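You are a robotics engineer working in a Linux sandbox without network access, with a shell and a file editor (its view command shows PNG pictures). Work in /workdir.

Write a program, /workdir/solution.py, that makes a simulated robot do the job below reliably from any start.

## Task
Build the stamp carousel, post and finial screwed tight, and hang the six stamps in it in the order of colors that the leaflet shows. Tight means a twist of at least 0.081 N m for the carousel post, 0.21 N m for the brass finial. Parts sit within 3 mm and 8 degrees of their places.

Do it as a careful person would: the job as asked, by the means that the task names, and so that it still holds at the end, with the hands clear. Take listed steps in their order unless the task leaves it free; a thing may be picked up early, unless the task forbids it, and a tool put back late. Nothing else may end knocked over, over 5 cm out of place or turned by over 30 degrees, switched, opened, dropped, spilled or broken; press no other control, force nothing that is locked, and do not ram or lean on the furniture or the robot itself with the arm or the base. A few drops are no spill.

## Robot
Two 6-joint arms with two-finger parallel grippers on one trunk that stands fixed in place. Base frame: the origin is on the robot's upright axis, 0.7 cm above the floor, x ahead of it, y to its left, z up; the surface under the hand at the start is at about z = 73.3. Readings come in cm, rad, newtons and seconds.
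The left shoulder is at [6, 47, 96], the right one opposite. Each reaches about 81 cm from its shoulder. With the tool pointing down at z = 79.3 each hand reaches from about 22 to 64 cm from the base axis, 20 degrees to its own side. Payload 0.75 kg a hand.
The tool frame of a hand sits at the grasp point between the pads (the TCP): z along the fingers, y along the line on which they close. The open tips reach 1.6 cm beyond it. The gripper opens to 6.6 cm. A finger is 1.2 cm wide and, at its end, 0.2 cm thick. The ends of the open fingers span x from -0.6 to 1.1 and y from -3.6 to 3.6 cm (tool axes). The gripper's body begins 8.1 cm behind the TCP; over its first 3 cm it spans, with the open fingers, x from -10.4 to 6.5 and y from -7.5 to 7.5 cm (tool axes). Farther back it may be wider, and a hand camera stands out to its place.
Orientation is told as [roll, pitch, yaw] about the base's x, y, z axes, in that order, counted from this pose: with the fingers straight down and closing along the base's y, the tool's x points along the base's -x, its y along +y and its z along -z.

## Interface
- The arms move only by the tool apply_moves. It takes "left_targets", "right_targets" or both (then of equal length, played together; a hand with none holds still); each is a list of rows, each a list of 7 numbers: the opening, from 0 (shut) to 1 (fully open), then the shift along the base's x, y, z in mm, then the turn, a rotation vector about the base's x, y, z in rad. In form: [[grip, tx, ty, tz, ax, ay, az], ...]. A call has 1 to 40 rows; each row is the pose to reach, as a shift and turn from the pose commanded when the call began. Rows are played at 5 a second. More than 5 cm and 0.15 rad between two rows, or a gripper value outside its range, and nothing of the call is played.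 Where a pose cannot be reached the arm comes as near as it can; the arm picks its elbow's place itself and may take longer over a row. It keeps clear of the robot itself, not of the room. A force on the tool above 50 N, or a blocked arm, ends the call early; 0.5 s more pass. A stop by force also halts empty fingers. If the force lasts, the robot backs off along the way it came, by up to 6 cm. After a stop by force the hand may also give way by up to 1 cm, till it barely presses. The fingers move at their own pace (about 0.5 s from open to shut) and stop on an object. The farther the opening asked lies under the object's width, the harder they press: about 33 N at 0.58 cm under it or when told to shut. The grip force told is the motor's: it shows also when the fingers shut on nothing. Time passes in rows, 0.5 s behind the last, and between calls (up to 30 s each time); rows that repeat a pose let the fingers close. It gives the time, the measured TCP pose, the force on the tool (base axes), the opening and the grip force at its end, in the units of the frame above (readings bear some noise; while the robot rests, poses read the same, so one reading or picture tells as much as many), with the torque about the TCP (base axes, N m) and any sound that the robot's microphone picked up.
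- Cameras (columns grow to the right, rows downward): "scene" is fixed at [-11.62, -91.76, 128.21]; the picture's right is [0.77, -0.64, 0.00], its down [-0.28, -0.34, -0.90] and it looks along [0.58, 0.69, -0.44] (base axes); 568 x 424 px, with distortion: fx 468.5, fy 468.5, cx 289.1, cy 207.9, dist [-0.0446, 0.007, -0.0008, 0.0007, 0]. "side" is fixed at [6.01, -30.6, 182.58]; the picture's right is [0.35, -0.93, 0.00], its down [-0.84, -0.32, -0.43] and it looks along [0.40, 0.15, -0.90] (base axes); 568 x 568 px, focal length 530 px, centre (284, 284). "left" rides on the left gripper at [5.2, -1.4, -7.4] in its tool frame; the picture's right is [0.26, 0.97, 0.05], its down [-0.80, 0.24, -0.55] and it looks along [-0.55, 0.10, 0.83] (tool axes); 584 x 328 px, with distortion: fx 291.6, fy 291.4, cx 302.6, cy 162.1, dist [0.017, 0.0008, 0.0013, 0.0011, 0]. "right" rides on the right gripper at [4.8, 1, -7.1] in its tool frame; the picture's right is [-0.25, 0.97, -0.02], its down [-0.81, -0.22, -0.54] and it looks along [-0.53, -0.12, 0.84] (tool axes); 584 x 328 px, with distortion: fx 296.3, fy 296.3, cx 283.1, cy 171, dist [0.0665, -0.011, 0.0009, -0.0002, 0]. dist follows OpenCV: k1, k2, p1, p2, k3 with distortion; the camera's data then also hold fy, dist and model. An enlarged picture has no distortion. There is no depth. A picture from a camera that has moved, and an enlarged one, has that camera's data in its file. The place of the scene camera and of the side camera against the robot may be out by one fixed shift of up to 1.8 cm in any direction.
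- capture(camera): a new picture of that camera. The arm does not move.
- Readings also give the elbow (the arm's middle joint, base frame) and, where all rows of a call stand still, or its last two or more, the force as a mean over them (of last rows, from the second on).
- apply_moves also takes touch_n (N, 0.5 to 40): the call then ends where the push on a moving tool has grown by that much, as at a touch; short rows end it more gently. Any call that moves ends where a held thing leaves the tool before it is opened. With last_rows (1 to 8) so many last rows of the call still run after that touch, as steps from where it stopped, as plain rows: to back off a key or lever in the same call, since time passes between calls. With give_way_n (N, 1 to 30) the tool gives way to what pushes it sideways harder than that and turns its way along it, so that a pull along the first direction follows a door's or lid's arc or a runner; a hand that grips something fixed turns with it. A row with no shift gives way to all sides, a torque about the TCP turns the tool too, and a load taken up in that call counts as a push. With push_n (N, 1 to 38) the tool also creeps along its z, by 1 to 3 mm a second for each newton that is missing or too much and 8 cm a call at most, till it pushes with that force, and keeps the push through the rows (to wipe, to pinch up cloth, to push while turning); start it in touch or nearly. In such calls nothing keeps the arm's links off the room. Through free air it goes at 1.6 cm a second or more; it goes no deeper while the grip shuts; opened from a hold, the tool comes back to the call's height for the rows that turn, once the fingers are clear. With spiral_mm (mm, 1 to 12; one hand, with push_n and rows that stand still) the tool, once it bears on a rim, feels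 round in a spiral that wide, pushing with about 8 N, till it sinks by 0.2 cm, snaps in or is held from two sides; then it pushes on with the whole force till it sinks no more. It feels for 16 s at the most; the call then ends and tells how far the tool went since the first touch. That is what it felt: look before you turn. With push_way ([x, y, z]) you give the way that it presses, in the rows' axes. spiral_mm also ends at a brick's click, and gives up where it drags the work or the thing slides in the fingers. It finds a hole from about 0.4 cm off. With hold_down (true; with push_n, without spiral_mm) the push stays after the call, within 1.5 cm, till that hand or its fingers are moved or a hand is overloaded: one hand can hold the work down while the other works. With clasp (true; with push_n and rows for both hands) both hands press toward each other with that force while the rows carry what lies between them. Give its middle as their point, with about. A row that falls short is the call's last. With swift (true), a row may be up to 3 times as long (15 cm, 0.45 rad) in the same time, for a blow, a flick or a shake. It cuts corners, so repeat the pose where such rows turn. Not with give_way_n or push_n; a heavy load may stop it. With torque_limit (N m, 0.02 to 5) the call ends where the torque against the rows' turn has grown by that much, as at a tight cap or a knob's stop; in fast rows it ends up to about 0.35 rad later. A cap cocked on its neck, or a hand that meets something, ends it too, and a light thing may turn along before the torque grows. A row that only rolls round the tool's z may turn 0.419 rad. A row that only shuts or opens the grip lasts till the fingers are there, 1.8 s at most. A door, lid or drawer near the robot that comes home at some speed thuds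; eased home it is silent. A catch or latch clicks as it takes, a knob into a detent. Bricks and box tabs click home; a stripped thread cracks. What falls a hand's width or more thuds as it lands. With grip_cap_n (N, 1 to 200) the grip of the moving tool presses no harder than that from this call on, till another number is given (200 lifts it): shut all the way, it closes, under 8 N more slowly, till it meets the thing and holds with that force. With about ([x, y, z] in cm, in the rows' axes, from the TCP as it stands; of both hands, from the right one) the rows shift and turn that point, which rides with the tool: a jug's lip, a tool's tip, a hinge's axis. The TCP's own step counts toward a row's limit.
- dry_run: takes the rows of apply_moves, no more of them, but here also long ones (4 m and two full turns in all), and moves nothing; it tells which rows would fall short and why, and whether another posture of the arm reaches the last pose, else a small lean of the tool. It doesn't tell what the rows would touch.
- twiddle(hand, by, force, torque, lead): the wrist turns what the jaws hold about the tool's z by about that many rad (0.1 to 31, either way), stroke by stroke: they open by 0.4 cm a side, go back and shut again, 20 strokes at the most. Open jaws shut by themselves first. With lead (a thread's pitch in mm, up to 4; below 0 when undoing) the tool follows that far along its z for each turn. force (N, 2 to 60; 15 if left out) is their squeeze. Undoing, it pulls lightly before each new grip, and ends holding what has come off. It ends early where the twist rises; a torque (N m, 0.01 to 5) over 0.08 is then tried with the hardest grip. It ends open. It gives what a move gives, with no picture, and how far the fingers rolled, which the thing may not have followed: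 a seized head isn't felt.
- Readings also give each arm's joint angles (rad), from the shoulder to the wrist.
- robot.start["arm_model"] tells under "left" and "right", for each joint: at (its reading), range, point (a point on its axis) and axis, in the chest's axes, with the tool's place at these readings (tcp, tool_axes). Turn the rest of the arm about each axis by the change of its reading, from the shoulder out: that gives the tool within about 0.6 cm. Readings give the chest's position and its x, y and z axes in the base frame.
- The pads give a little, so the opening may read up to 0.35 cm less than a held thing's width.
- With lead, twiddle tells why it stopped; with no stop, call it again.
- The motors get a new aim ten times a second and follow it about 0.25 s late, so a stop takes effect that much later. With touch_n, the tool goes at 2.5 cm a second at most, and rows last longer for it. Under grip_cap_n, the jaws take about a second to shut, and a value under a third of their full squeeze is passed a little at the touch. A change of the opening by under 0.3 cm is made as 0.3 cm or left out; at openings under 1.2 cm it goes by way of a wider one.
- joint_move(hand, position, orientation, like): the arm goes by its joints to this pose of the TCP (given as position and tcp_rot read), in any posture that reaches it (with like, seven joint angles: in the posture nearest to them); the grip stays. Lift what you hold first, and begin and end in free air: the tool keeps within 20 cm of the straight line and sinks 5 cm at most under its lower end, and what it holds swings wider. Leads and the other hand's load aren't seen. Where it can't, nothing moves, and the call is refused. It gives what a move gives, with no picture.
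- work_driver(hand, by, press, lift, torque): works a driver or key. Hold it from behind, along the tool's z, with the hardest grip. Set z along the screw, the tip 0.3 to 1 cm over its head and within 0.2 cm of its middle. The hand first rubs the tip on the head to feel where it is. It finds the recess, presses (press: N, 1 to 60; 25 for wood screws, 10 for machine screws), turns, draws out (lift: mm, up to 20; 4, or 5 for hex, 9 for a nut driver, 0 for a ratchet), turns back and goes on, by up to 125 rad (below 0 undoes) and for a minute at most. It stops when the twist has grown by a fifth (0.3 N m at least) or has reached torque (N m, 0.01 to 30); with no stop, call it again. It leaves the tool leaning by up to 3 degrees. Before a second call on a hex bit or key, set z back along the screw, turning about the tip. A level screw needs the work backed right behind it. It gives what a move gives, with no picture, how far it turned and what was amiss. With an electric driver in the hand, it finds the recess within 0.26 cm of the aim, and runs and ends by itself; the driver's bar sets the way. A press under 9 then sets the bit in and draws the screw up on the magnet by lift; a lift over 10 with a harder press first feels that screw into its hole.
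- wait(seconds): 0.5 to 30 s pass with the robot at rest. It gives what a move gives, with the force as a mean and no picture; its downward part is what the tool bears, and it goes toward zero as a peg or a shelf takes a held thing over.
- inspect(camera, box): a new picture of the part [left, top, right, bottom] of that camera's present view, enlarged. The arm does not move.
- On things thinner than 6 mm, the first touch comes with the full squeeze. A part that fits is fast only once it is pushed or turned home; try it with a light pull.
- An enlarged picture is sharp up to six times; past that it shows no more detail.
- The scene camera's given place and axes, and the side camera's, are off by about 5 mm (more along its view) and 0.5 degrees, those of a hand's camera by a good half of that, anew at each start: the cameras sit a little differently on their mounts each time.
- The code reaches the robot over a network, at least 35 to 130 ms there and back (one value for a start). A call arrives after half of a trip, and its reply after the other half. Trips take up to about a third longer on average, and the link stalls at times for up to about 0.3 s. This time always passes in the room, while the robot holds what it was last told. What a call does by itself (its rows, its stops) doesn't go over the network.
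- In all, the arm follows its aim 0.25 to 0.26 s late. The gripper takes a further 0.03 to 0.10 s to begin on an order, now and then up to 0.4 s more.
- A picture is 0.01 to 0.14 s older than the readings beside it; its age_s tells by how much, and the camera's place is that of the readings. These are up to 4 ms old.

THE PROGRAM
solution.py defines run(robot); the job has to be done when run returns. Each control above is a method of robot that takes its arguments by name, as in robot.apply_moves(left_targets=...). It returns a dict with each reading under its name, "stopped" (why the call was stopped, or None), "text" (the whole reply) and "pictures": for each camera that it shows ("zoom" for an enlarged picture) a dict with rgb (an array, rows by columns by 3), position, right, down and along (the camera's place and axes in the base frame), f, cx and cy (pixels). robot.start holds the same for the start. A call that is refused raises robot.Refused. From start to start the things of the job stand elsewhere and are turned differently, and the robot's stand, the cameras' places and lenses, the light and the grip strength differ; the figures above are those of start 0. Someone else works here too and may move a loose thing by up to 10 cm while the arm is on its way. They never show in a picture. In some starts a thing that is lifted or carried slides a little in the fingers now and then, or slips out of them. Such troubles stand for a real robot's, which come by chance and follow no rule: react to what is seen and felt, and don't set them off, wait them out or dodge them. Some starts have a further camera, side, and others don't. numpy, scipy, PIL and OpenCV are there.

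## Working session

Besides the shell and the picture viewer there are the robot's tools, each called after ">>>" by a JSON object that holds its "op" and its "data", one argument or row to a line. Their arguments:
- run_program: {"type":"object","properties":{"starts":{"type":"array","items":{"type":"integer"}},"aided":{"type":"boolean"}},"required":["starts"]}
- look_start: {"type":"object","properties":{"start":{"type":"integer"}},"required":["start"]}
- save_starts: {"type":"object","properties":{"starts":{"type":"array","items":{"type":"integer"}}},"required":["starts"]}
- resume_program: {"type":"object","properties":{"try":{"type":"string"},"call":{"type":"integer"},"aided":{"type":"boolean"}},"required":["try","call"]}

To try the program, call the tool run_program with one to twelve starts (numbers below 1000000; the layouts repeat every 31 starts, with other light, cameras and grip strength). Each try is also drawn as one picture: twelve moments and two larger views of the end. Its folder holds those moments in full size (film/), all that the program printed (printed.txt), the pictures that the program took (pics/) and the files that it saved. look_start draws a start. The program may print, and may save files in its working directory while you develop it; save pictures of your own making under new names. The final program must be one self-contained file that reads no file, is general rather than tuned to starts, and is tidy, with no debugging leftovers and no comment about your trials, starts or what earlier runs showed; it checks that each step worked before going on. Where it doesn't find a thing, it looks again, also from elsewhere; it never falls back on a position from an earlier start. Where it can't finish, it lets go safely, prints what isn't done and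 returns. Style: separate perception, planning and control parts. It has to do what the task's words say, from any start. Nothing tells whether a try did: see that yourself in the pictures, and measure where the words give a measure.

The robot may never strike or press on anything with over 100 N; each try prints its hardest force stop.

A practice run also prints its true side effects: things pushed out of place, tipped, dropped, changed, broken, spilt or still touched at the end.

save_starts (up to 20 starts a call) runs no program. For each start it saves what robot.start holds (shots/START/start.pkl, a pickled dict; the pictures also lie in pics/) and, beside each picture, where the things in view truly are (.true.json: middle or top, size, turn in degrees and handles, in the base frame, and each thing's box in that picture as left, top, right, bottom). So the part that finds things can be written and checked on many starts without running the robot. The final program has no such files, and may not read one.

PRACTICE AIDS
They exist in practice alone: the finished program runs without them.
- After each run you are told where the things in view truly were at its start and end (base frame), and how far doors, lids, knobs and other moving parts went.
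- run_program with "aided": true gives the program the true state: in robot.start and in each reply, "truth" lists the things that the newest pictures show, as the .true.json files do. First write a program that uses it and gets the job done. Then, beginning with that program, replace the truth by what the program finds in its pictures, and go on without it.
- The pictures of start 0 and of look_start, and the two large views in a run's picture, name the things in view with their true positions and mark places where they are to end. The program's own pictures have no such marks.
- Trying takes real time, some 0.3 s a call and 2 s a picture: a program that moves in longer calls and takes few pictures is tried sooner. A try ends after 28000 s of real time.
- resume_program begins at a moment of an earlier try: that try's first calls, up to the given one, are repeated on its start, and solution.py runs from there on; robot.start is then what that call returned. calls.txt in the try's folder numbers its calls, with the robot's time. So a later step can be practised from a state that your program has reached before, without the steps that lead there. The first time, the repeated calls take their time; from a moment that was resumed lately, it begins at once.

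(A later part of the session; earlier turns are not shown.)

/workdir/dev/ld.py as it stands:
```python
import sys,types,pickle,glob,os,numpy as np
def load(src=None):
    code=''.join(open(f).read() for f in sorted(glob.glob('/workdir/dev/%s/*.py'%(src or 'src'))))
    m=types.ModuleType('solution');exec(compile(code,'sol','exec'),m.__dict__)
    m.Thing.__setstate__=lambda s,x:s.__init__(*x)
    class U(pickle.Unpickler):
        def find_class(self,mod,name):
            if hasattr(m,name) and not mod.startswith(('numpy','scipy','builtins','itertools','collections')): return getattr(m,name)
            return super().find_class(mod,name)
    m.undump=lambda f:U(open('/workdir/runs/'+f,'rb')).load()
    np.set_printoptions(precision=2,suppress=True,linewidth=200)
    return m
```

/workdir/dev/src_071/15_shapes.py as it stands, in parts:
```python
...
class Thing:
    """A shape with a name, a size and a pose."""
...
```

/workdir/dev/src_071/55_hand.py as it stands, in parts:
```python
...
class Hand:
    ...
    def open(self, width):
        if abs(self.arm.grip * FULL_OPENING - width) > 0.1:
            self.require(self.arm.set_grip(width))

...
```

```bash
cd /workdir/dev; cat src/20_views.py; cat pick.py; ls /workdir/runs/071_start142 ; ls /workdir/runs/071_start142/pics | grep -v json | tr '\n' ' ' | head -c 3000
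```

```text
# ======================================================================================
# Perception: pictures and self-calibration
# ======================================================================================

class ArmErrors:
    """What separates an arm's readings from the truth: the joints' zeros and the camera's seat."""

    SPREAD = np.r_[np.radians([0.4, 0.4, 0.4, 2.0, 1.5, 4.0]), 0.2, 0.2, 0.5, np.radians([0.25, 0.25, 0.25])]

    def __init__(self, kinematics):
        self.kinematics = kinematics
        self.values = np.zeros(12)

    @property
    def joints(self):
        return self.values[:6]

    @property
    def seat(self):
        return make_pose(self.values[6:9], rotation(self.values[9:]))


class View:
    """A picture of a hand's camera, freed of distortion, with the pose that it was taken from."""

    TONES = (20 * np.sqrt(np.arange(256) + 12.0)).astype(np.float32)

    def __init__(self, picture, errors, motors, mount, opening):
        self.focal = np.array([picture["f"], picture.get("fy", picture["f"])])
        self.centre = np.array([picture["cx"], picture["cy"]]) - 0.5
        self.size = np.array(picture["rgb"].shape[1::-1])
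        matrix = np.array([[self.focal[0], 0, self.centre[0]], [0, self.focal[1], self.centre[1]], [0, 0, 1]])
        source = cv2.initUndistortRectifyMap(matrix, np.array(picture.get("dist", np.zeros(5)), float), None,
                                             matrix, tuple(self.size), cv2.CV_32FC2)[0]
        self.rgb = cv2.remap(np.asarray(picture["rgb"], np.uint8), source, None, cv2.INTER_CUBIC,
                             borderMode=cv2.BORDER_REPLICATE)
        self.errors, self.motors, self.mount, self.opening = errors, motors, mount, opening
        self.carried = []
        self.given = inverse(errors.kinematics.forward(motors)) @ stated_pose(picture)
        self.update()

    def update(self):
        """Works the camera's and the tool's true poses out from the arm's errors as now known."""
        camera = self.errors.kinematics.forward(self.motors + self.errors.joints) @ self.given
        self.tool = camera @ inverse(self.mount)
        self.pose = camera @ self.errors.seat
        self.eye = self.pose[:3, 3]

    def imagined(self, tool, opening):
        """The same camera, with what the hand carries, at another pose of the tool and opening of the fingers."""
        view, motion = copy.copy(self), tool @ inverse(self.tool)
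        view.tool, view.pose, view.eye, view.opening = tool, motion @ self.pose, place(motion, self.eye), opening
        view.carried = [thing.at(motion @ thing.pose) for thing in self.carried]
        return view

    def project(self, points):
        local = (points - self.eye) @ self.pose[:3, :3]
        return local[..., :2] / np.maximum(local[..., 2:], 0.2) * self.focal + self.centre

    def rays(self, pixels):
        flat = (pixels - self.centre) / self.focal
        return unit(flat @ self.pose[:3, :2].T + self.pose[:3, 2])

    def on_plane(self, pixels, point, normal=UP):
        rays = self.rays(pixels)
        return self.eye + rays * ((point - self.eye) @ normal / (rays @ normal))[..., None]

    def shows(self, point, margin=0.0):
        """Whether a point is inside the picture's frame, by a margin in cm."""
        depth, pixel = (point - self.eye) @ self.pose[:3, 2], self.project(point)
        return depth > 2 and min(*pixel, *(self.size - pixel)) > margin * self.focal[0] / depth

    def softened(self, pixels):
        """The picture with its dark tones spread out, blurred to suit steps of so many pixels."""
        return cv2.GaussianBlur(cv2.LUT(self.rgb, self.TONES), (0, 0), max(0.7, 0.5 * pixels))


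def stated_pose(picture):
    axes = np.column_stack([picture["right"], picture["down"], picture["along"]])
    return make_pose(picture["position"], Rotation.from_matrix(axes).as_matrix())


def sample(image, pixels, how=cv2.INTER_LINEAR):
    """Image values at an array of pixel positions; zero outside."""
    grid = np.asarray(pixels, np.float32)
    values = cv2.remap(image, grid.reshape(grid.shape[0], -1, 2), None, how)
    return values.reshape(grid.shape[:-1] + image.shape[2:])


def peak_offset(before, peak, after):
    """Where a parabola through three neighbouring values has its top."""
    return np.clip(0.5 * (before - after) / np.minimum(before - 2 * peak + after, -1e-9), -0.5, 0.5)


class Sheet:
    """A plane with a pixel grid on it, seen from the front: x to the right, y upward, z toward the viewer."""

    def __init__(self, point, normal, size, pixels_per_cm):
        right = unit(np.cross(UP, normal))
        self.pose = make_pose(point, np.column_stack([right, np.cross(unit(normal), right), unit(normal)]))
        self.density = pixels_per_cm
        self.size = (np.array(size) * pixels_per_cm).astype(int)

    def points(self, pixels):
        flat = (np.asarray(pixels) - self.size / 2) / self.density * [1, -1]
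        return flat @ self.pose[:3, :2].T + self.pose[:3, 3]

    def grid(self):
        return self.points(np.dstack(np.meshgrid(np.arange(self.size[0]), np.arange(self.size[1]))))


class Calibration:
    """Finds both arms' errors, and the leaflet's plane, from many pictures of the leaflet's print."""

    def __init__(self, views, errors):
        self.views, self.errors = views, errors
        self.grey = [cv2.cvtColor(view.rgb, cv2.COLOR_RGB2GRAY) for view in views]
        self.point = self.normal = self.marks = None

    def solve(self):
        tracks = self._matched_features()
        self._first_plane(*tracks)
        self._adjust(*tracks, noise=5.0)
        self._adjust(*tracks, noise=0.6)
        for _ in range(2):
            self._adjust(*self._matched_patches(), noise=0.3)
        return self

    def _matched_features(self):
        """Tracks (view, track number, pixel) of features that two pictures show on one plane."""
        sift, matcher = cv2.SIFT_create(600), cv2.BFMatcher()
        features = [sift.detectAndCompute(grey, None) for grey in self.grey]
        rows = []
        for i, j in itertools.combinations(range(len(self.views)), 2):
            if min(len(features[i][0]), len(features[j][0])) < 20:
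                continue
            pairs = matcher.knnMatch(features[i][1], features[j][1], 2)
            matches = [best for best, second in pairs if best.distance < 0.75 * second.distance]
            if len(matches) < 20:
                continue
            here = np.array([features[i][0][match.queryIdx].pt for match in matches])
            there = np.array([features[j][0][match.trainIdx].pt for match in matches])
            good = np.flatnonzero(cv2.findHomography(here, there, cv2.RANSAC, 1.5)[1])
            if len(good) >= 18:
                for k in good[::len(good) // 16]:
                    rows += [(i, len(rows) // 2, *here[k]), (j, len(rows) // 2, *there[k])]
        if len(rows) < 15 * len(self.views):
            raise Trouble("the leaflet is not in the pictures")
        rows = np.array(rows)
        return rows[:, 0].astype(int), rows[:, 1].astype(int), rows[:, 2:]

    def _first_plane(self, view_numbers, _, pixels):
        eyes = np.array([self.views[i].eye for i in view_numbers])
        rays = np.array([self.views[i].rays(pixel) for i, pixel in zip(view_numbers, pixels)])
        cross = np.cross(rays[::2], rays[1::2])
        wide = norm(cross) >= np.median(norm(cross))
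        depth = np.sum(np.cross(eyes[1::2] - eyes[::2], rays[1::2]) * cross, axis=1)[wide] / norm(cross[wide]) ** 2
        self.point = np.median(eyes[::2][wide] + depth[:, None] * rays[::2][wide], axis=0)
        self.normal = unit(eyes.mean(axis=0) - self.point)

    def _matched_patches(self):
        """Finer tracks: the pictures are laid on the plane and patches of their median are sought in each."""
        sheet = Sheet(self.point, self.normal, (56, 42), 10)
        grid = sheet.grid()
        flats = [sample(grey, view.project(grid)) for grey, view in zip(self.grey, self.views)]
        model = np.percentile(flats, 60, axis=0).astype(np.uint8)
        rows = []
        for track, (x, y) in enumerate(cv2.goodFeaturesToTrack(model, 200, 0.04, 9, blockSize=5)[:, 0].astype(int)):
            if min(x, y, *(sheet.size - [x, y])) < 14:
                continue
            for i, flat in enumerate(flats):
                match = cv2.matchTemplate(flat[y - 12:y + 13, x - 12:x + 13], model[y - 8:y + 9, x - 8:x + 9],
                                          cv2.TM_CCOEFF_NORMED)
                _, best, _, (u, v) = cv2.minMaxLoc(match)
                if best > 0.9 and 0 < u < 8 and 0 < v < 8:
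                    spot = (x + u - 4 + peak_offset(*match[v, u - 1:u + 2]),
                            y + v - 4 + peak_offset(*match[v - 1:v + 2, u]))
                    rows.append((i, track, *self.views[i].project(sheet.points(spot))))
        if len(rows) < 300:
            raise Trouble("the pictures of the leaflet do not agree")
        rows = np.array(rows)
        return rows[:, 0].astype(int), np.unique(rows[:, 1], return_inverse=True)[1], rows[:, 2:]

    def _adjust(self, view_numbers, tracks, pixels, noise):
        """Bundle adjustment: all rays of a track are to meet the plane in one point."""
        frame = Sheet(self.point, self.normal, (1, 1), 1).pose
        members = [view_numbers == i for i in range(len(self.views))]
        spread = np.r_[np.tile(ArmErrors.SPREAD, len(self.errors)), 1.0, 1.0, 20.0]

        def misfits(values):
            for errors, own in zip(self.errors, values[:-3].reshape(-1, 12)):
                errors.values = own
            self.normal = unit(frame[:3, :3] @ [values[-3], values[-2], 1.0])
            self.point = place(frame, [0, 0, values[-1]])
            hits, off = np.empty((len(tracks), 3)), np.empty((len(tracks), 2))
            for view, own in zip(self.views, members):
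                view.update()
                hits[own] = view.on_plane(pixels[own], self.point, self.normal)
            self.marks = np.column_stack([np.bincount(tracks, x) for x in hits.T]) / np.bincount(tracks)[:, None]
            for view, own in zip(self.views, members):
                off[own] = view.project(self.marks[tracks[own]]) - pixels[own]
            off = off.ravel() / noise
            return np.r_[0.4 * np.sign(off) * np.sqrt(np.log1p(off ** 2)), values / spread]

        first = np.r_[np.concatenate([errors.values for errors in self.errors]), 0.0, 0.0, 0.0]
        misfits(least_squares(misfits, first, method="lm", x_scale=spread, max_nfev=450, ftol=1e-4).x)
        self.point = np.median(self.marks, axis=0)
        self.point -= self.normal * ((self.point - self.marks[0]) @ self.normal)


import sys,glob,cv2,numpy as np
d,out=sys.argv[1],sys.argv[2]
T=[]
for n in sys.argv[3:]:
    f=glob.glob('/workdir/runs/%s/pics/%03d_*.png'%(d,int(n)))[0]
    t=cv2.resize(cv2.imread(f),(584,328));cv2.putText(t,f.split('/')[-1][:-4],(2,16),0,.6,(0,0,255),2);T.append(t)
while len(T)%3:T.append(T[0]*0)
cv2.imwrite('/workdir/view/'+out,np.vstack([np.hstack(T[i:i+3]) for i in range(0,len(T),3)]))
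calls.txt
film
film.png
pics
printed.txt
solution.py
000_left.png 000_right.png 000_scene.png 000_side.png 008_left.png 012_left.png 015_left.png 019_left.png 023_left.png 027_left.png 031_left.png 034_left.png 038_left.png 043_left.png 050_right.png 053_right.png 057_right.png 061_right.png 065_right.png 068_right.png 072_right.png 076_right.png 080_right.png 084_right.png 091_left.png 094_left.png 098_left.png 1000_right.png 1006_right.png 1016_right.png 101_left.png 1022_right.png 1035_right.png 1047_right.png 104_left.png 1059_right.png 1073_left.png 1076_left.png 1079_left.png 1082_left.png 1085_left.png 1088_left.png 108_left.png 1091_left.png 1094_left.png 1097_left.png 1100_left.png 1103_left.png 1108_right.png 1111_right.png 1114_right.png 1117_right.png 111_left.png 1120_right.png 1124_right.png 1127_right.png 1130_right.png 1133_right.png 1136_right.png 1139_right.png 1144_right.png 1148_right.png 114_left.png 1152_right.png 1156_right.png 1163_right.png 1170_right.png 1182_left.png 1185_left.png 1188_left.png 118_left.png 1191_left.png 1194_left.png 1197_left.png 1200_left.png 1203_left.png 1206_left.png 1209_left.png 1212_left.png 1217_right.png 121_left.png 1220_right.png 1223_right.png 1226_right.png 1230_right.png 1233_right.png 1236_right.png 1239_right.png 1242_right.png 1245_right.png 1248_right.png 124_left.png 1253_right.png 1257_right.png 1261_right.png 1265_right.png 1270_right.png 1277_right.png 1286_right.png 1291_right.png 1296_right.png 129_right.png 1301_right.png 1310_right.png 1316_right.png 1322_right.png 132_right.png 1331_right.png 1337_right.png 1343_right.png 1349_right.png 1356_right.png 135_right.png 1361_right.png 1373_right.png 1396_right.png 139_right.png 1400_right.png 1405_right.png 1409_right.png 1412_right.png 1421_right.png 1426_right.png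 142_right.png 1442_right.png 145_right.png 1462_right.png 1474_right.png 1488_right.png 148_right.png 1515_right.png 152_right.png 1541_right.png 155_right.png 1567_right.png 158_right.png 1601_right.png 1614_right.png 161_right.png 1657_right.png 1662_left.png 1666_left.png 1671_left.png 1674_left.png 1678_left.png 1683_left.png 168_left.png 1694_left.png 1699_left.png 1703_left.png 1707_left.png 1712_left.png 1716_left.png 1719_left.png 172_left.png 1736_right.png 1740_left.png 1744_left.png 1750_left.png 1753_left.png 1757_left.png 1763_left.png 1773_right.png 1777_left.png 1781_left.png 1788_left.png 1791_left.png 1795_left.png 1800_left.png 1816_right.png 1820_left.png 1824_left.png 1829_left.png 1832_left.png 1836_left.png 1839_left.png 1851_left.png 1855_left.png 1859_left.png 1865_left.png 1868_left.png 1873_left.png 1879_left.png 1888_left.png 1893_right.png 1896_right.png 192_left.png 1940_right.png 1943_right.png 195_left.png 1977_right.png 1982_left.png 1987_right.png 1990_right.png 1993_right.png 1997_left.png 199_left.png 2000_left.png 202_left.png 205_left.png 208_left.png 211_left.png 215_left.png 218_left.png 221_left.png 224_left.png 229_right.png 232_right.png 235_right.png 238_right.png 241_right.png
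```

```bash
cd /workdir/dev; ls /workdir/runs/071_start142/pics | grep -v json | sort -n | awk -F_ '$1>480 && $1<600' | tr '\n' ' '; python3 - <<'E'
import pickle,sys
from ld import *
m=load();sys.modules['solution']=m
sc,post,PV,DV=pickle.load(open('disc_142.pkl','rb'))
import cv2,numpy as np
T=[cv2.resize(v.rgb[...,::-1],(584,328)) for v in PV]+[cv2.resize(DV[i][1].rgb[...,::-1],(584,328)) for i in (0,1,-1)]
cv2.imwrite('/workdir/view/d142.png',np.vstack([np.hstack(T[:3]),np.hstack(T[3:])]))
E
```

```text
487_right.png 502_right.png 505_right.png 509_right.png 513_right.png 517_right.png 521_right.png 525_right.png 531_right.png 539_right.png 550_right.png 555_right.png 560_right.png 566_right.png 573_right.png 580_right.png 594_left.png 597_left.png Traceback (most recent call last):
  File "<stdin>", line 4, in <module>
  File "/workdir/dev/ld.py", line 5, in <lambda>
    m.Thing.__setstate__=lambda s,x:s.__init__(*x)
                                    ~~~~~~~~~~^^^^
TypeError: Thing.__init__() takes from 2 to 4 positional arguments but 6 were given
```

View /workdir/view/d142.png

```text
The path /workdir/view/d142.png does not exist. Please provide a valid path.
```

```bash
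cd /workdir/dev; cat ld.py; cat h_log.py | head -80
```

```text
import sys,types,pickle,glob,os,numpy as np
def load(src=None):
    code=''.join(open(f).read() for f in sorted(glob.glob('/workdir/dev/%s/*.py'%(src or 'src'))))
    m=types.ModuleType('solution');exec(compile(code,'sol','exec'),m.__dict__)
    m.Thing.__setstate__=lambda s,x:s.__init__(*x)
    class U(pickle.Unpickler):
        def find_class(self,mod,name):
            if hasattr(m,name) and not mod.startswith(('numpy','scipy','builtins','itertools','collections')): return getattr(m,name)
            return super().find_class(mod,name)
    m.undump=lambda f:U(open('/workdir/runs/'+f,'rb')).load()
    np.set_printoptions(precision=2,suppress=True,linewidth=200)
    return m

# ---- development harness
import pickle,time,sys,os,traceback
cv2.setNumThreads(1)
np.set_printoptions(precision=2,suppress=True,linewidth=200)
def wrap(angle, period=2*np.pi): return (angle+period/2)%period-period/2
_LOG=None;TRUTH={};VIEWS=[];CALLS=[];NCALL=[0]
def log(*a):
    global _LOG
    if _LOG is None: _LOG=open('log.txt','w')
    print('[%d]'%NCALL[0],*a,file=_LOG,flush=True)
_call=Link.call
_std=('_position','_tcp_rot','_ft_force','_mean force','_moment','_gripper_width','_finger_force','_joint angles','_elbow')
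def _logged(self,name,**k):
    NCALL[0]+=1
    r=_call(self,name,**k)
    CALLS.append((NCALL[0],name,k,{a:b for a,b in r.items() if a not in('pictures','text')}))
    TRUTH.update({t['name']:t for t in r.get('truth',[])})
    x={a:b for a,b in r.items() if b is not None and not a.endswith(_std) and a not in('text','clock','truth','pictures','taken','chest position','chest axes','stops so far') and 'allow a turn' not in a and 'stopped in' not in a and name!='inspect'}
    if x: log('   reply',name,{a:b for a,b in k.items() if 'targets' not in a},x)
    return r
Link.call=_logged
_view0=Arm._view
def _v(self,p):
    v=_view0(self,p);v.number=NCALL[0];v.side=self.side;VIEWS.append(v);return v
Arm._view=_v
def state(a): return '%s p%s lean%s F%s M%s w%.2f g%.0f'%(a.side,a.pose[:3,3],np.degrees(a.pose[:2,2]),a.read('ft_force'),a.read('moment'),a.opening,a.read('finger_force'))
NAMES={'carousel foot':'foot','carousel post':'post','stamp holder disc':'disc','brass finial':'finial',**{c+' office stamp':c for c in COLOURS}}
LONG={v:k for k,v in NAMES.items()}
def tr(n): t=TRUTH.get(LONG[n]);return t and 'TRUE %s %s yaw %s tilt %s z %s'%(n,t['centre'],t['yaw'],t['tilt'],t['foot_top_z'])
def show(t): return '%s p%s lean%s yaw%.0f s%.3f'%(t.name,t.pose[:3,3],np.degrees(t.pose[:2,2]),np.degrees(azimuth(t.pose[:3,0])),t.scale)
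def _mod(): sys.modules.setdefault(__name__,type(sys)(__name__)).__dict__.update(globals())
def dump(o,f): _mod();pickle.dump(o,open(f,'wb'))
def undump(f): _mod();return pickle.load(open(f,'rb'))
Link.__getstate__=lambda s:{'robot':None}
Thing.__getstate__=lambda s:(s.name,s.scale,s.pose)
Thing.__setstate__=lambda s,x:s.__init__(*x)
```

```bash
cd /workdir/dev; python3 - <<'E'
import pickle,sys
from ld import *
m=load();sys.modules['solution']=m;del m.Thing.__setstate__
sc,post,PV,DV=pickle.load(open('disc_142.pkl','rb'))
import cv2,numpy as np
T=[cv2.resize(v.rgb[...,::-1],(584,328)) for v in PV]+[cv2.resize(DV[i][1].rgb[...,::-1],(584,328)) for i in (0,1,-1)]
cv2.imwrite('/workdir/view/d142.png',np.vstack([np.hstack(T[:3]),np.hstack(T[3:])]))
E
```

```text
(no output)
```

View /workdir/view/d142.png

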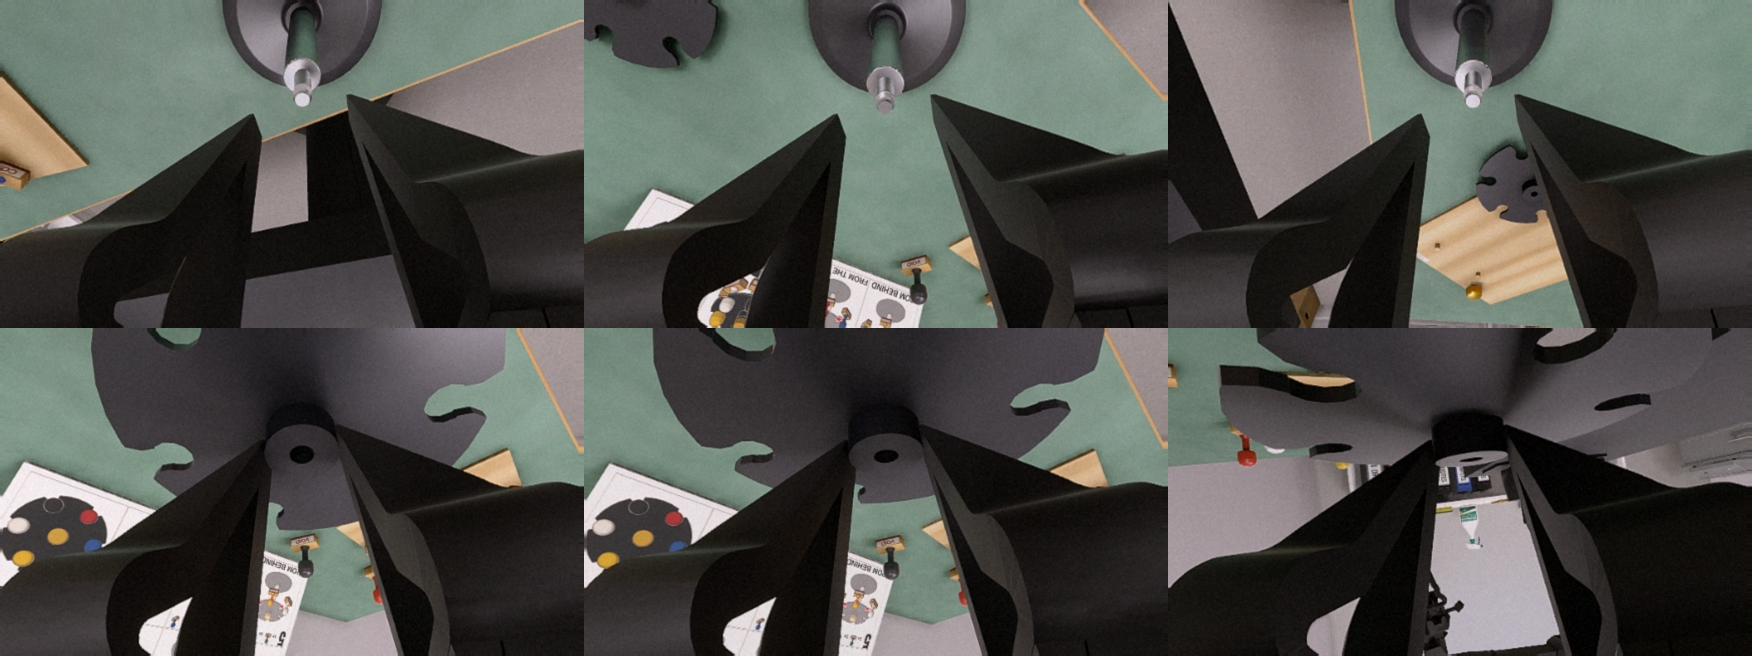

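```bash
cd /workdir/dev; cat h2.py h3.py; ls /workdir/runs | tr '\n' ' '; sed -n '515,535p' /workdir/runs/071_start142/calls.txt
```

```text
def truthgap(t):
    x=TRUTH.get(LONG.get(t.name))
    return x and 'vsT %s Tyaw %d tilt %d'%(((t.middle-x['centre'])*10).round().astype(int),x['yaw'],x['tilt'])
def brief(*ns): return ' '.join('%s%s/%d/%d'%(n[:3],TRUTH[LONG[n]]['centre'],TRUTH[LONG[n]]['yaw'],TRUTH[LONG[n]]['tilt']) for n in ns if LONG[n] in TRUTH)
def hook(cls,name,after=None,before=None):
    f=getattr(cls,name)
    def g(*a,**k):
        b=before and before(*a,**k);r=f(*a,**k)
        if after: after(r,b,*a,**k)
        return r
    g.__name__=name;setattr(cls,name,g)
def _fit(r,b,f,*a):
    if f.count>100:
        log('   fit q%.2f s%.1f'%(f.quality,f.seen),show(f.thing),'d',((f.thing.middle-b)*10).round(1),truthgap(f.thing));f.views[-1].__dict__.setdefault('fits',[]).append(f.thing.at(f.thing.pose.copy()))
hook(Fit,'solve',_fit,lambda f,*a:f.thing.middle)
hook(Calibration,'solve',lambda r,b,c:log('cal',c.point,*[np.r_[np.degrees(e.values[:6]),e.values[6:9]*10].round(1) for e in c.errors]))
hook(Survey,'run',lambda r,b,s,*a,**k:log('SURVEY missing',r,'table %.1f s %s'%(s.scene.table,s.scene.scale),*['\n      %s %s'%(show(t),truthgap(t)) for t in s.scene.things.values()]))
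hook(Search,'accept',lambda r,b,s,fits,*a:log('   accept',len(r),fits and fits[0].thing.kind,np.array(sorted([f.evidence for f in fits])[::-1][:9])))
hook(Transfer,'first_hop',lambda h,b,*a:log('HOP',h.name,h.side,'tilt %d cost %.1f'%(180-np.degrees(lean(h.grasp)),h.cost),h.goal[:3,3],h.final))
hook(Hand,'go',lambda r,b,h,q:log('   go',h.arm.side,q,((h.arm.pose-h.arm.kinematics.forward(q))[:3,3]*10).round(1)))
hook(Hand,'move',lambda r,b,h,P,*a,**k:log('   move err',((h.arm.pose-P)[:3,3]*10).round(1),state(h.arm)))
hook(Hand,'look',lambda r,b,h,*a:h.load and log('   in hand',h.load.level(GRIPS[h.load.kind].height),np.degrees(h.load.pose[:3,2]).round(1),'w',h.arm.opening))
hook(Hand,'shut_on',lambda r,b,h,t,*a:log('   shut %.2f'%(h.arm.opening-GRIPS[t.kind].width*t.scale),state(h.arm)))
hook(Arm,'settle',lambda r,b,a,P,*x,**k:log('   settle',r,NCALL[0]-b,((a.pose-P)[:3,3]*10).round(1)),lambda *a,**k:NCALL[0])
hook(Arm,'bear',lambda r,b,a,F:log('   bear',F,'moved',((a.pose[:3,3]-b)*10).round(1),state(a)),lambda a,F:a.pose[:3,3])
TW=[]
hook(Arm,'twist',lambda r,b,a,n=1:(not TW or TW[-1][0]!=NCALL[0]) and TW.append((NCALL[0],'%d%s'%(r*100,'*'*(n>1)))))
def _tw(r,b,s,*a,**k): log('   turn',r,'moved',((s.arm.pose[:3,3]-b)*10).round(1),' '.join(x[1] for x in TW),s.arm.read('ft_force'),brief('foot',s.name));TW.clear()
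for _n in('_turn','_tighten'): hook(Screwing,_n,_tw,lambda s,*a,**k:s.arm.pose[:3,3])
hook(Screwing,'_look_at_both',lambda r,b,s,*a:log('   MOUTH',((s.hand.held.level(0)-s.scene.stud_top(s.name))*10).round(1),brief('foot',s.name)))
def _sits(r,b,s,name,number,*x):
    t=s.things[name];p=t.at(s.seat_for(t,number));S=s.seat(number);log('   SITS',r,((t.level(4.3)-p.level(4.3))@S[:3,:3]*10).round(1),np.degrees(rotation_vector(t.pose@inverse(p.pose))).round(1),trueseat(name,s.scale))
def trueseat(n,sc):
    if LONG[n] not in TRUTH: return ''
    d,t=TRUTH[LONG['disc']],TRUTH[LONG[n]];v=np.array(t['centre'])-d['centre'];a=np.degrees(azimuth(v));da=wrap(a-d['yaw'],60)
    return 'TRUE tan %.1f rad %.1f dz %.1f yaw %.0f tilt %d'%(-np.radians(da)*52,(norm(v[:2])-5.2*sc)*10,v[2],wrap(t['yaw']-(a-da)-90,180),t['tilt'])
hook(Scene,'sits_well',_sits)
def _ti(self,*a): Exception.__init__(self,*a);log('TROUBLE',*a)
Trouble.__init__=_ti
def _ck(job,step,*a):
    job.arms[0].link.call('wait',seconds=.5);log('STEP',job.steps[0][0],'cpu %d'%time.process_time());dump((job,TRUTH),'ck_%d.pkl'%NCALL[0])
hook(Job,'insist',None,_ck)
def _att(action,*a):
    try: action(*a)
    except Trouble as t: print('Trouble',t);return False
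    except Exception: log('Error',traceback.format_exc());print('ERR');return False
    return True
Job.attempt=staticmethod(_att)
def verdict(job):
    if not TRUTH or not job.scene: return ''
    job.arms[0].link.call('capture',camera='scene');sc=job.scene.scale;d=TRUTH[LONG['disc']];E=[];A=[]
    listing=[NAMES[t['name']] for t in CALLS[-1][3].get('truth',[]) if 'office' in t['name']]
    for n in listing:
        t=TRUTH[LONG[n]];v=np.array(t['centre'])-d['centre'];a=np.degrees(azimuth(v));da=wrap(a-d['yaw'],60);A.append(a)
        E.append([np.hypot(np.radians(da)*52,(norm(v[:2])-5.2*sc)*10),abs(wrap(t['yaw']-(a-da)-90,180)),t['tilt']])
    s='worst mm/yaw/tilt %s order %s'%(np.max(E,axis=0).round(1),(np.diff(A)%360/60).round().astype(int));log('VERDICT',s);return s
def run(robot):
    try:
        f=open('/workdir/dev/resume.txt').read().strip()
        if f:
            job,T=undump('/workdir/runs/'+f);TRUTH.update(T);l=job.arms[0].link;l.robot=robot;l.readings=robot.start;NCALL[0]=int(f[:-4].split('_')[-1])
        else: job=Job(robot)
        r=job.run();log('END',r);print('left:',r,verdict(job))
    except Exception: log(traceback.format_exc());print('ERR')
    dump(VIEWS,'views.pkl');dump(({a:b for a,b in robot.start.items() if a!='pictures'},CALLS),'calls.pkl')

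def _lf(self, tools, worth):
    seen=[]
    def w(view):
        r=worth(view);seen.append(r);return r
    try: return _lf0(self, tools, w)
    finally: log('   LOOKFROM',self.arm.side,len(seen),np.sort(seen)[::-1][:3])
_lf0=Hand.look_from;Hand.look_from=_lf
_bt0=block_turn
def block_turn(*a):
    r=_bt0(*a);log('   block_turn %.1f'%np.degrees(r));return r
_bs0=building_site
def building_site(*a):
    r=_bs0(*a);log('SITE',r);return r
003_start3 004_start16 004_start19 004_start4 004_start7 005_start16 005_start19 005_start4 005_start6 005_start7 005_start8 006_start4 006_start7 007_start4 008_start4 009_start4 010_start16 010_start4 010_start7 011_start16 011_start7 012_start16 013_start4 014_start4 015_start4 016_start4 017_start4 018_start4 019_start0 019_start1 019_start11 019_start13 019_start14 019_start2 019_start21 019_start26 019_start28 019_start30 019_start5 019_start9 020_start0 020_start11 020_start13 020_start14 020_start18 020_start2 020_start21 020_start23 020_start26 020_start29 020_start5 020_start9 021_start4 022_start4 023_start4 024_start0 024_start11 024_start2 024_start5 025_start0 025_start11 025_start2 025_start5 026_start5 027_start0 027_start1 027_start2 027_start3 027_start4 027_start6 028_start1 028_start11 028_start5 028_start6 029_start11 029_start5 030_start0 030_start1 030_start2 030_start3 030_start4 030_start6 031_start10 031_start12 031_start7 031_start8 032_start12 033_start12 033_start13 033_start15 033_start16 033_start20 033_start22 034_start13 034_start14 034_start17 034_start23 034_start30 034_start4 034_start5 034_start9 035_start10 035_start11 035_start12 035_start14 035_start23 035_start7 035_start8 035_start9 036_start14 037_start14 038_start15 038_start16 038_start18 038_start19 038_start20 038_start21 038_start23 038_start9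 039_start15 040_start20 041_start22 041_start24 041_start25 041_start26 041_start27 041_start28 041_start29 041_start35 041_start36 041_start45 042_start25 043_start31 043_start32 043_start33 043_start34 043_start37 043_start38 045_start31 045_start39 045_start40 045_start41 045_start42 045_start43 045_start44 045_start46 045_start47 045_start48 045_start77 045_start80 046_start39 046_start46 046_start49 046_start50 046_start51 046_start52 047_start53 047_start54 047_start55 047_start56 047_start57 047_start58 047_start59 047_start60 047_start61 047_start62 047_start63 047_start64 048_start65 048_start66 048_start67 048_start68 048_start69 048_start70 048_start71 048_start72 048_start73 048_start74 048_start85 048_start87 049_start66 050_start66 051_start66 052_start116 052_start75 052_start76 052_start78 052_start79 052_start81 053_start100 053_start101 053_start102 053_start103 053_start104 053_start105 053_start106 053_start107 053_start108 053_start109 053_start110 053_start111 054_start103 054_start104 054_start82 054_start83 054_start84 054_start86 054_start88 054_start89 055_start90 055_start91 055_start92 055_start93 055_start94 055_start95 056_start90 056_start91 056_start92 056_start93 056_start94 056_start95 057_start112 057_start113 057_start114 057_start115 057_start117 057_start118 057_start119 057_start120 057_start121 057_start122 058_start122 059_start122 060_start122 061_start122 062_start122 062_start123 062_start124 062_start125 062_start126 062_start127 062_start128 062_start129 062_start130 062_start147 062_start153 062_start184 063_start147 063_start153 063_start178 063_start184 064_start153 065_start153 066_start147 067_start147 067_start153 067_start209 067_start215 067_start240 067_start246 068_start131 068_start132 068_start133 068_start134 068_start135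 068_start136 068_start137 068_start138 068_start139 068_start140 068_start271 068_start277 071_start141 071_start142 071_start143 071_start144 071_start145 071_start146 071_start148 071_start149 071_start150 071_start151 071_start152 071_start154 515 763.5 s apply_moves
516 764.7 s apply_moves
517 766.4 s apply_moves
518 767.8 s apply_moves
519 768.8 s wait
520 768.9 s capture
521 771.0 s apply_moves
522 772.1 s apply_moves
523 773.9 s apply_moves
524 775.3 s apply_moves
525 776.3 s wait
526 776.4 s capture
527 777.5 s wait
528 778.6 s wait
529 780.1 s apply_moves
530 781.7 s apply_moves
531 786.9 s apply_moves
532 788.0 s wait
533 788.0 s capture
534 790.1 s apply_moves
535 791.2 s apply_moves
```

```bash
cd /workdir/runs; ls */views.pkl | wc -l; ls */calls.pkl | wc -l; ls */log.txt | wc -l; ls */views.pkl | tr '\n' ' '; f=056_start91/log.txt; n=$(grep -n 'STEP put the disc' $f | cut -d: -f1); sed -n "$((n-8)),$((n+45))p" $f | cut -c1-200
```

```text
64
197
200
010_start16/views.pkl 010_start4/views.pkl 010_start7/views.pkl 011_start16/views.pkl 011_start7/views.pkl 012_start16/views.pkl 013_start4/views.pkl 014_start4/views.pkl 015_start4/views.pkl 016_start4/views.pkl 017_start4/views.pkl 018_start4/views.pkl 019_start0/views.pkl 019_start1/views.pkl 019_start11/views.pkl 019_start13/views.pkl 019_start14/views.pkl 019_start2/views.pkl 019_start21/views.pkl 019_start26/views.pkl 019_start28/views.pkl 019_start30/views.pkl 019_start5/views.pkl 019_start9/views.pkl 020_start0/views.pkl 020_start11/views.pkl 020_start13/views.pkl 020_start14/views.pkl 020_start18/views.pkl 020_start2/views.pkl 020_start21/views.pkl 020_start23/views.pkl 020_start26/views.pkl 020_start29/views.pkl 020_start5/views.pkl 020_start9/views.pkl 021_start4/views.pkl 023_start4/views.pkl 024_start11/views.pkl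 024_start2/views.pkl 024_start5/views.pkl 027_start0/views.pkl 027_start2/views.pkl 027_start3/views.pkl 027_start4/views.pkl 028_start1/views.pkl 028_start5/views.pkl 028_start6/views.pkl 029_start11/views.pkl 029_start5/views.pkl 039_start15/views.pkl 040_start20/views.pkl 042_start25/views.pkl 063_start147/views.pkl 063_start153/views.pkl 063_start178/views.pkl 063_start184/views.pkl 066_start147/views.pkl 067_start147/views.pkl 067_start153/views.pkl 067_start209/views.pkl 067_start215/views.pkl 067_start240/views.pkl 067_start246/views.pkl [431]    move err [ 0.8 -0.4 -0.5] right p[26.96 -8.09 89.46] lean[-0.19  0.35] F[-0.7  1.5 -9.8] M[ 0.37 -0.24 -0.01] w3.16 g0
[432]    go right [ 1.08  0.35  1.6  -0.    1.19 -2.1 ] [1.7 0.8 1.7]
[434]    fit q0.73 s0.9 post p[26.49 -8.32 76.04] lean[0. 0.] yaw124 s0.918 d [ 0.2  0.  -0.6] vsT [ 1  2 -3] Tyaw 41 tilt 0
[435]    go right [ 1.08  0.35  1.6  -0.    1.19 -0.  ] [-0.1 -1.2 -1.1]
[437]    fit q0.41 s0.9 post p[26.47 -8.29 76.06] lean[0. 0.] yaw124 s0.918 d [-0.2  0.3  0.2] vsT [ 1  2 -3] Tyaw 41 tilt 0
[437]    fit q0.41 s0.9 post p[26.47 -8.3  76.07] lean[0. 0.] yaw124 s0.918 d [-0.2  0.3  0.3] vsT [ 1  2 -3] Tyaw 41 tilt 0
[438]    go right [ 1.08  0.35  1.6  -0.    1.19  2.1 ] [0.2 0.7 0.4]
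[440]    fit q0.62 s0.9 post p[26.49 -8.25 76.09] lean[0. 0.] yaw124 s0.918 d [0.2 0.4 0.3] vsT [ 1  2 -2] Tyaw 41 tilt 0
[441] STEP put the disc on cpu 122
[444]    go right [-0.09 -0.39  2.03 -0.    1.4   0.  ] [ 0.3  1.  -0.7]
[444] END []
```

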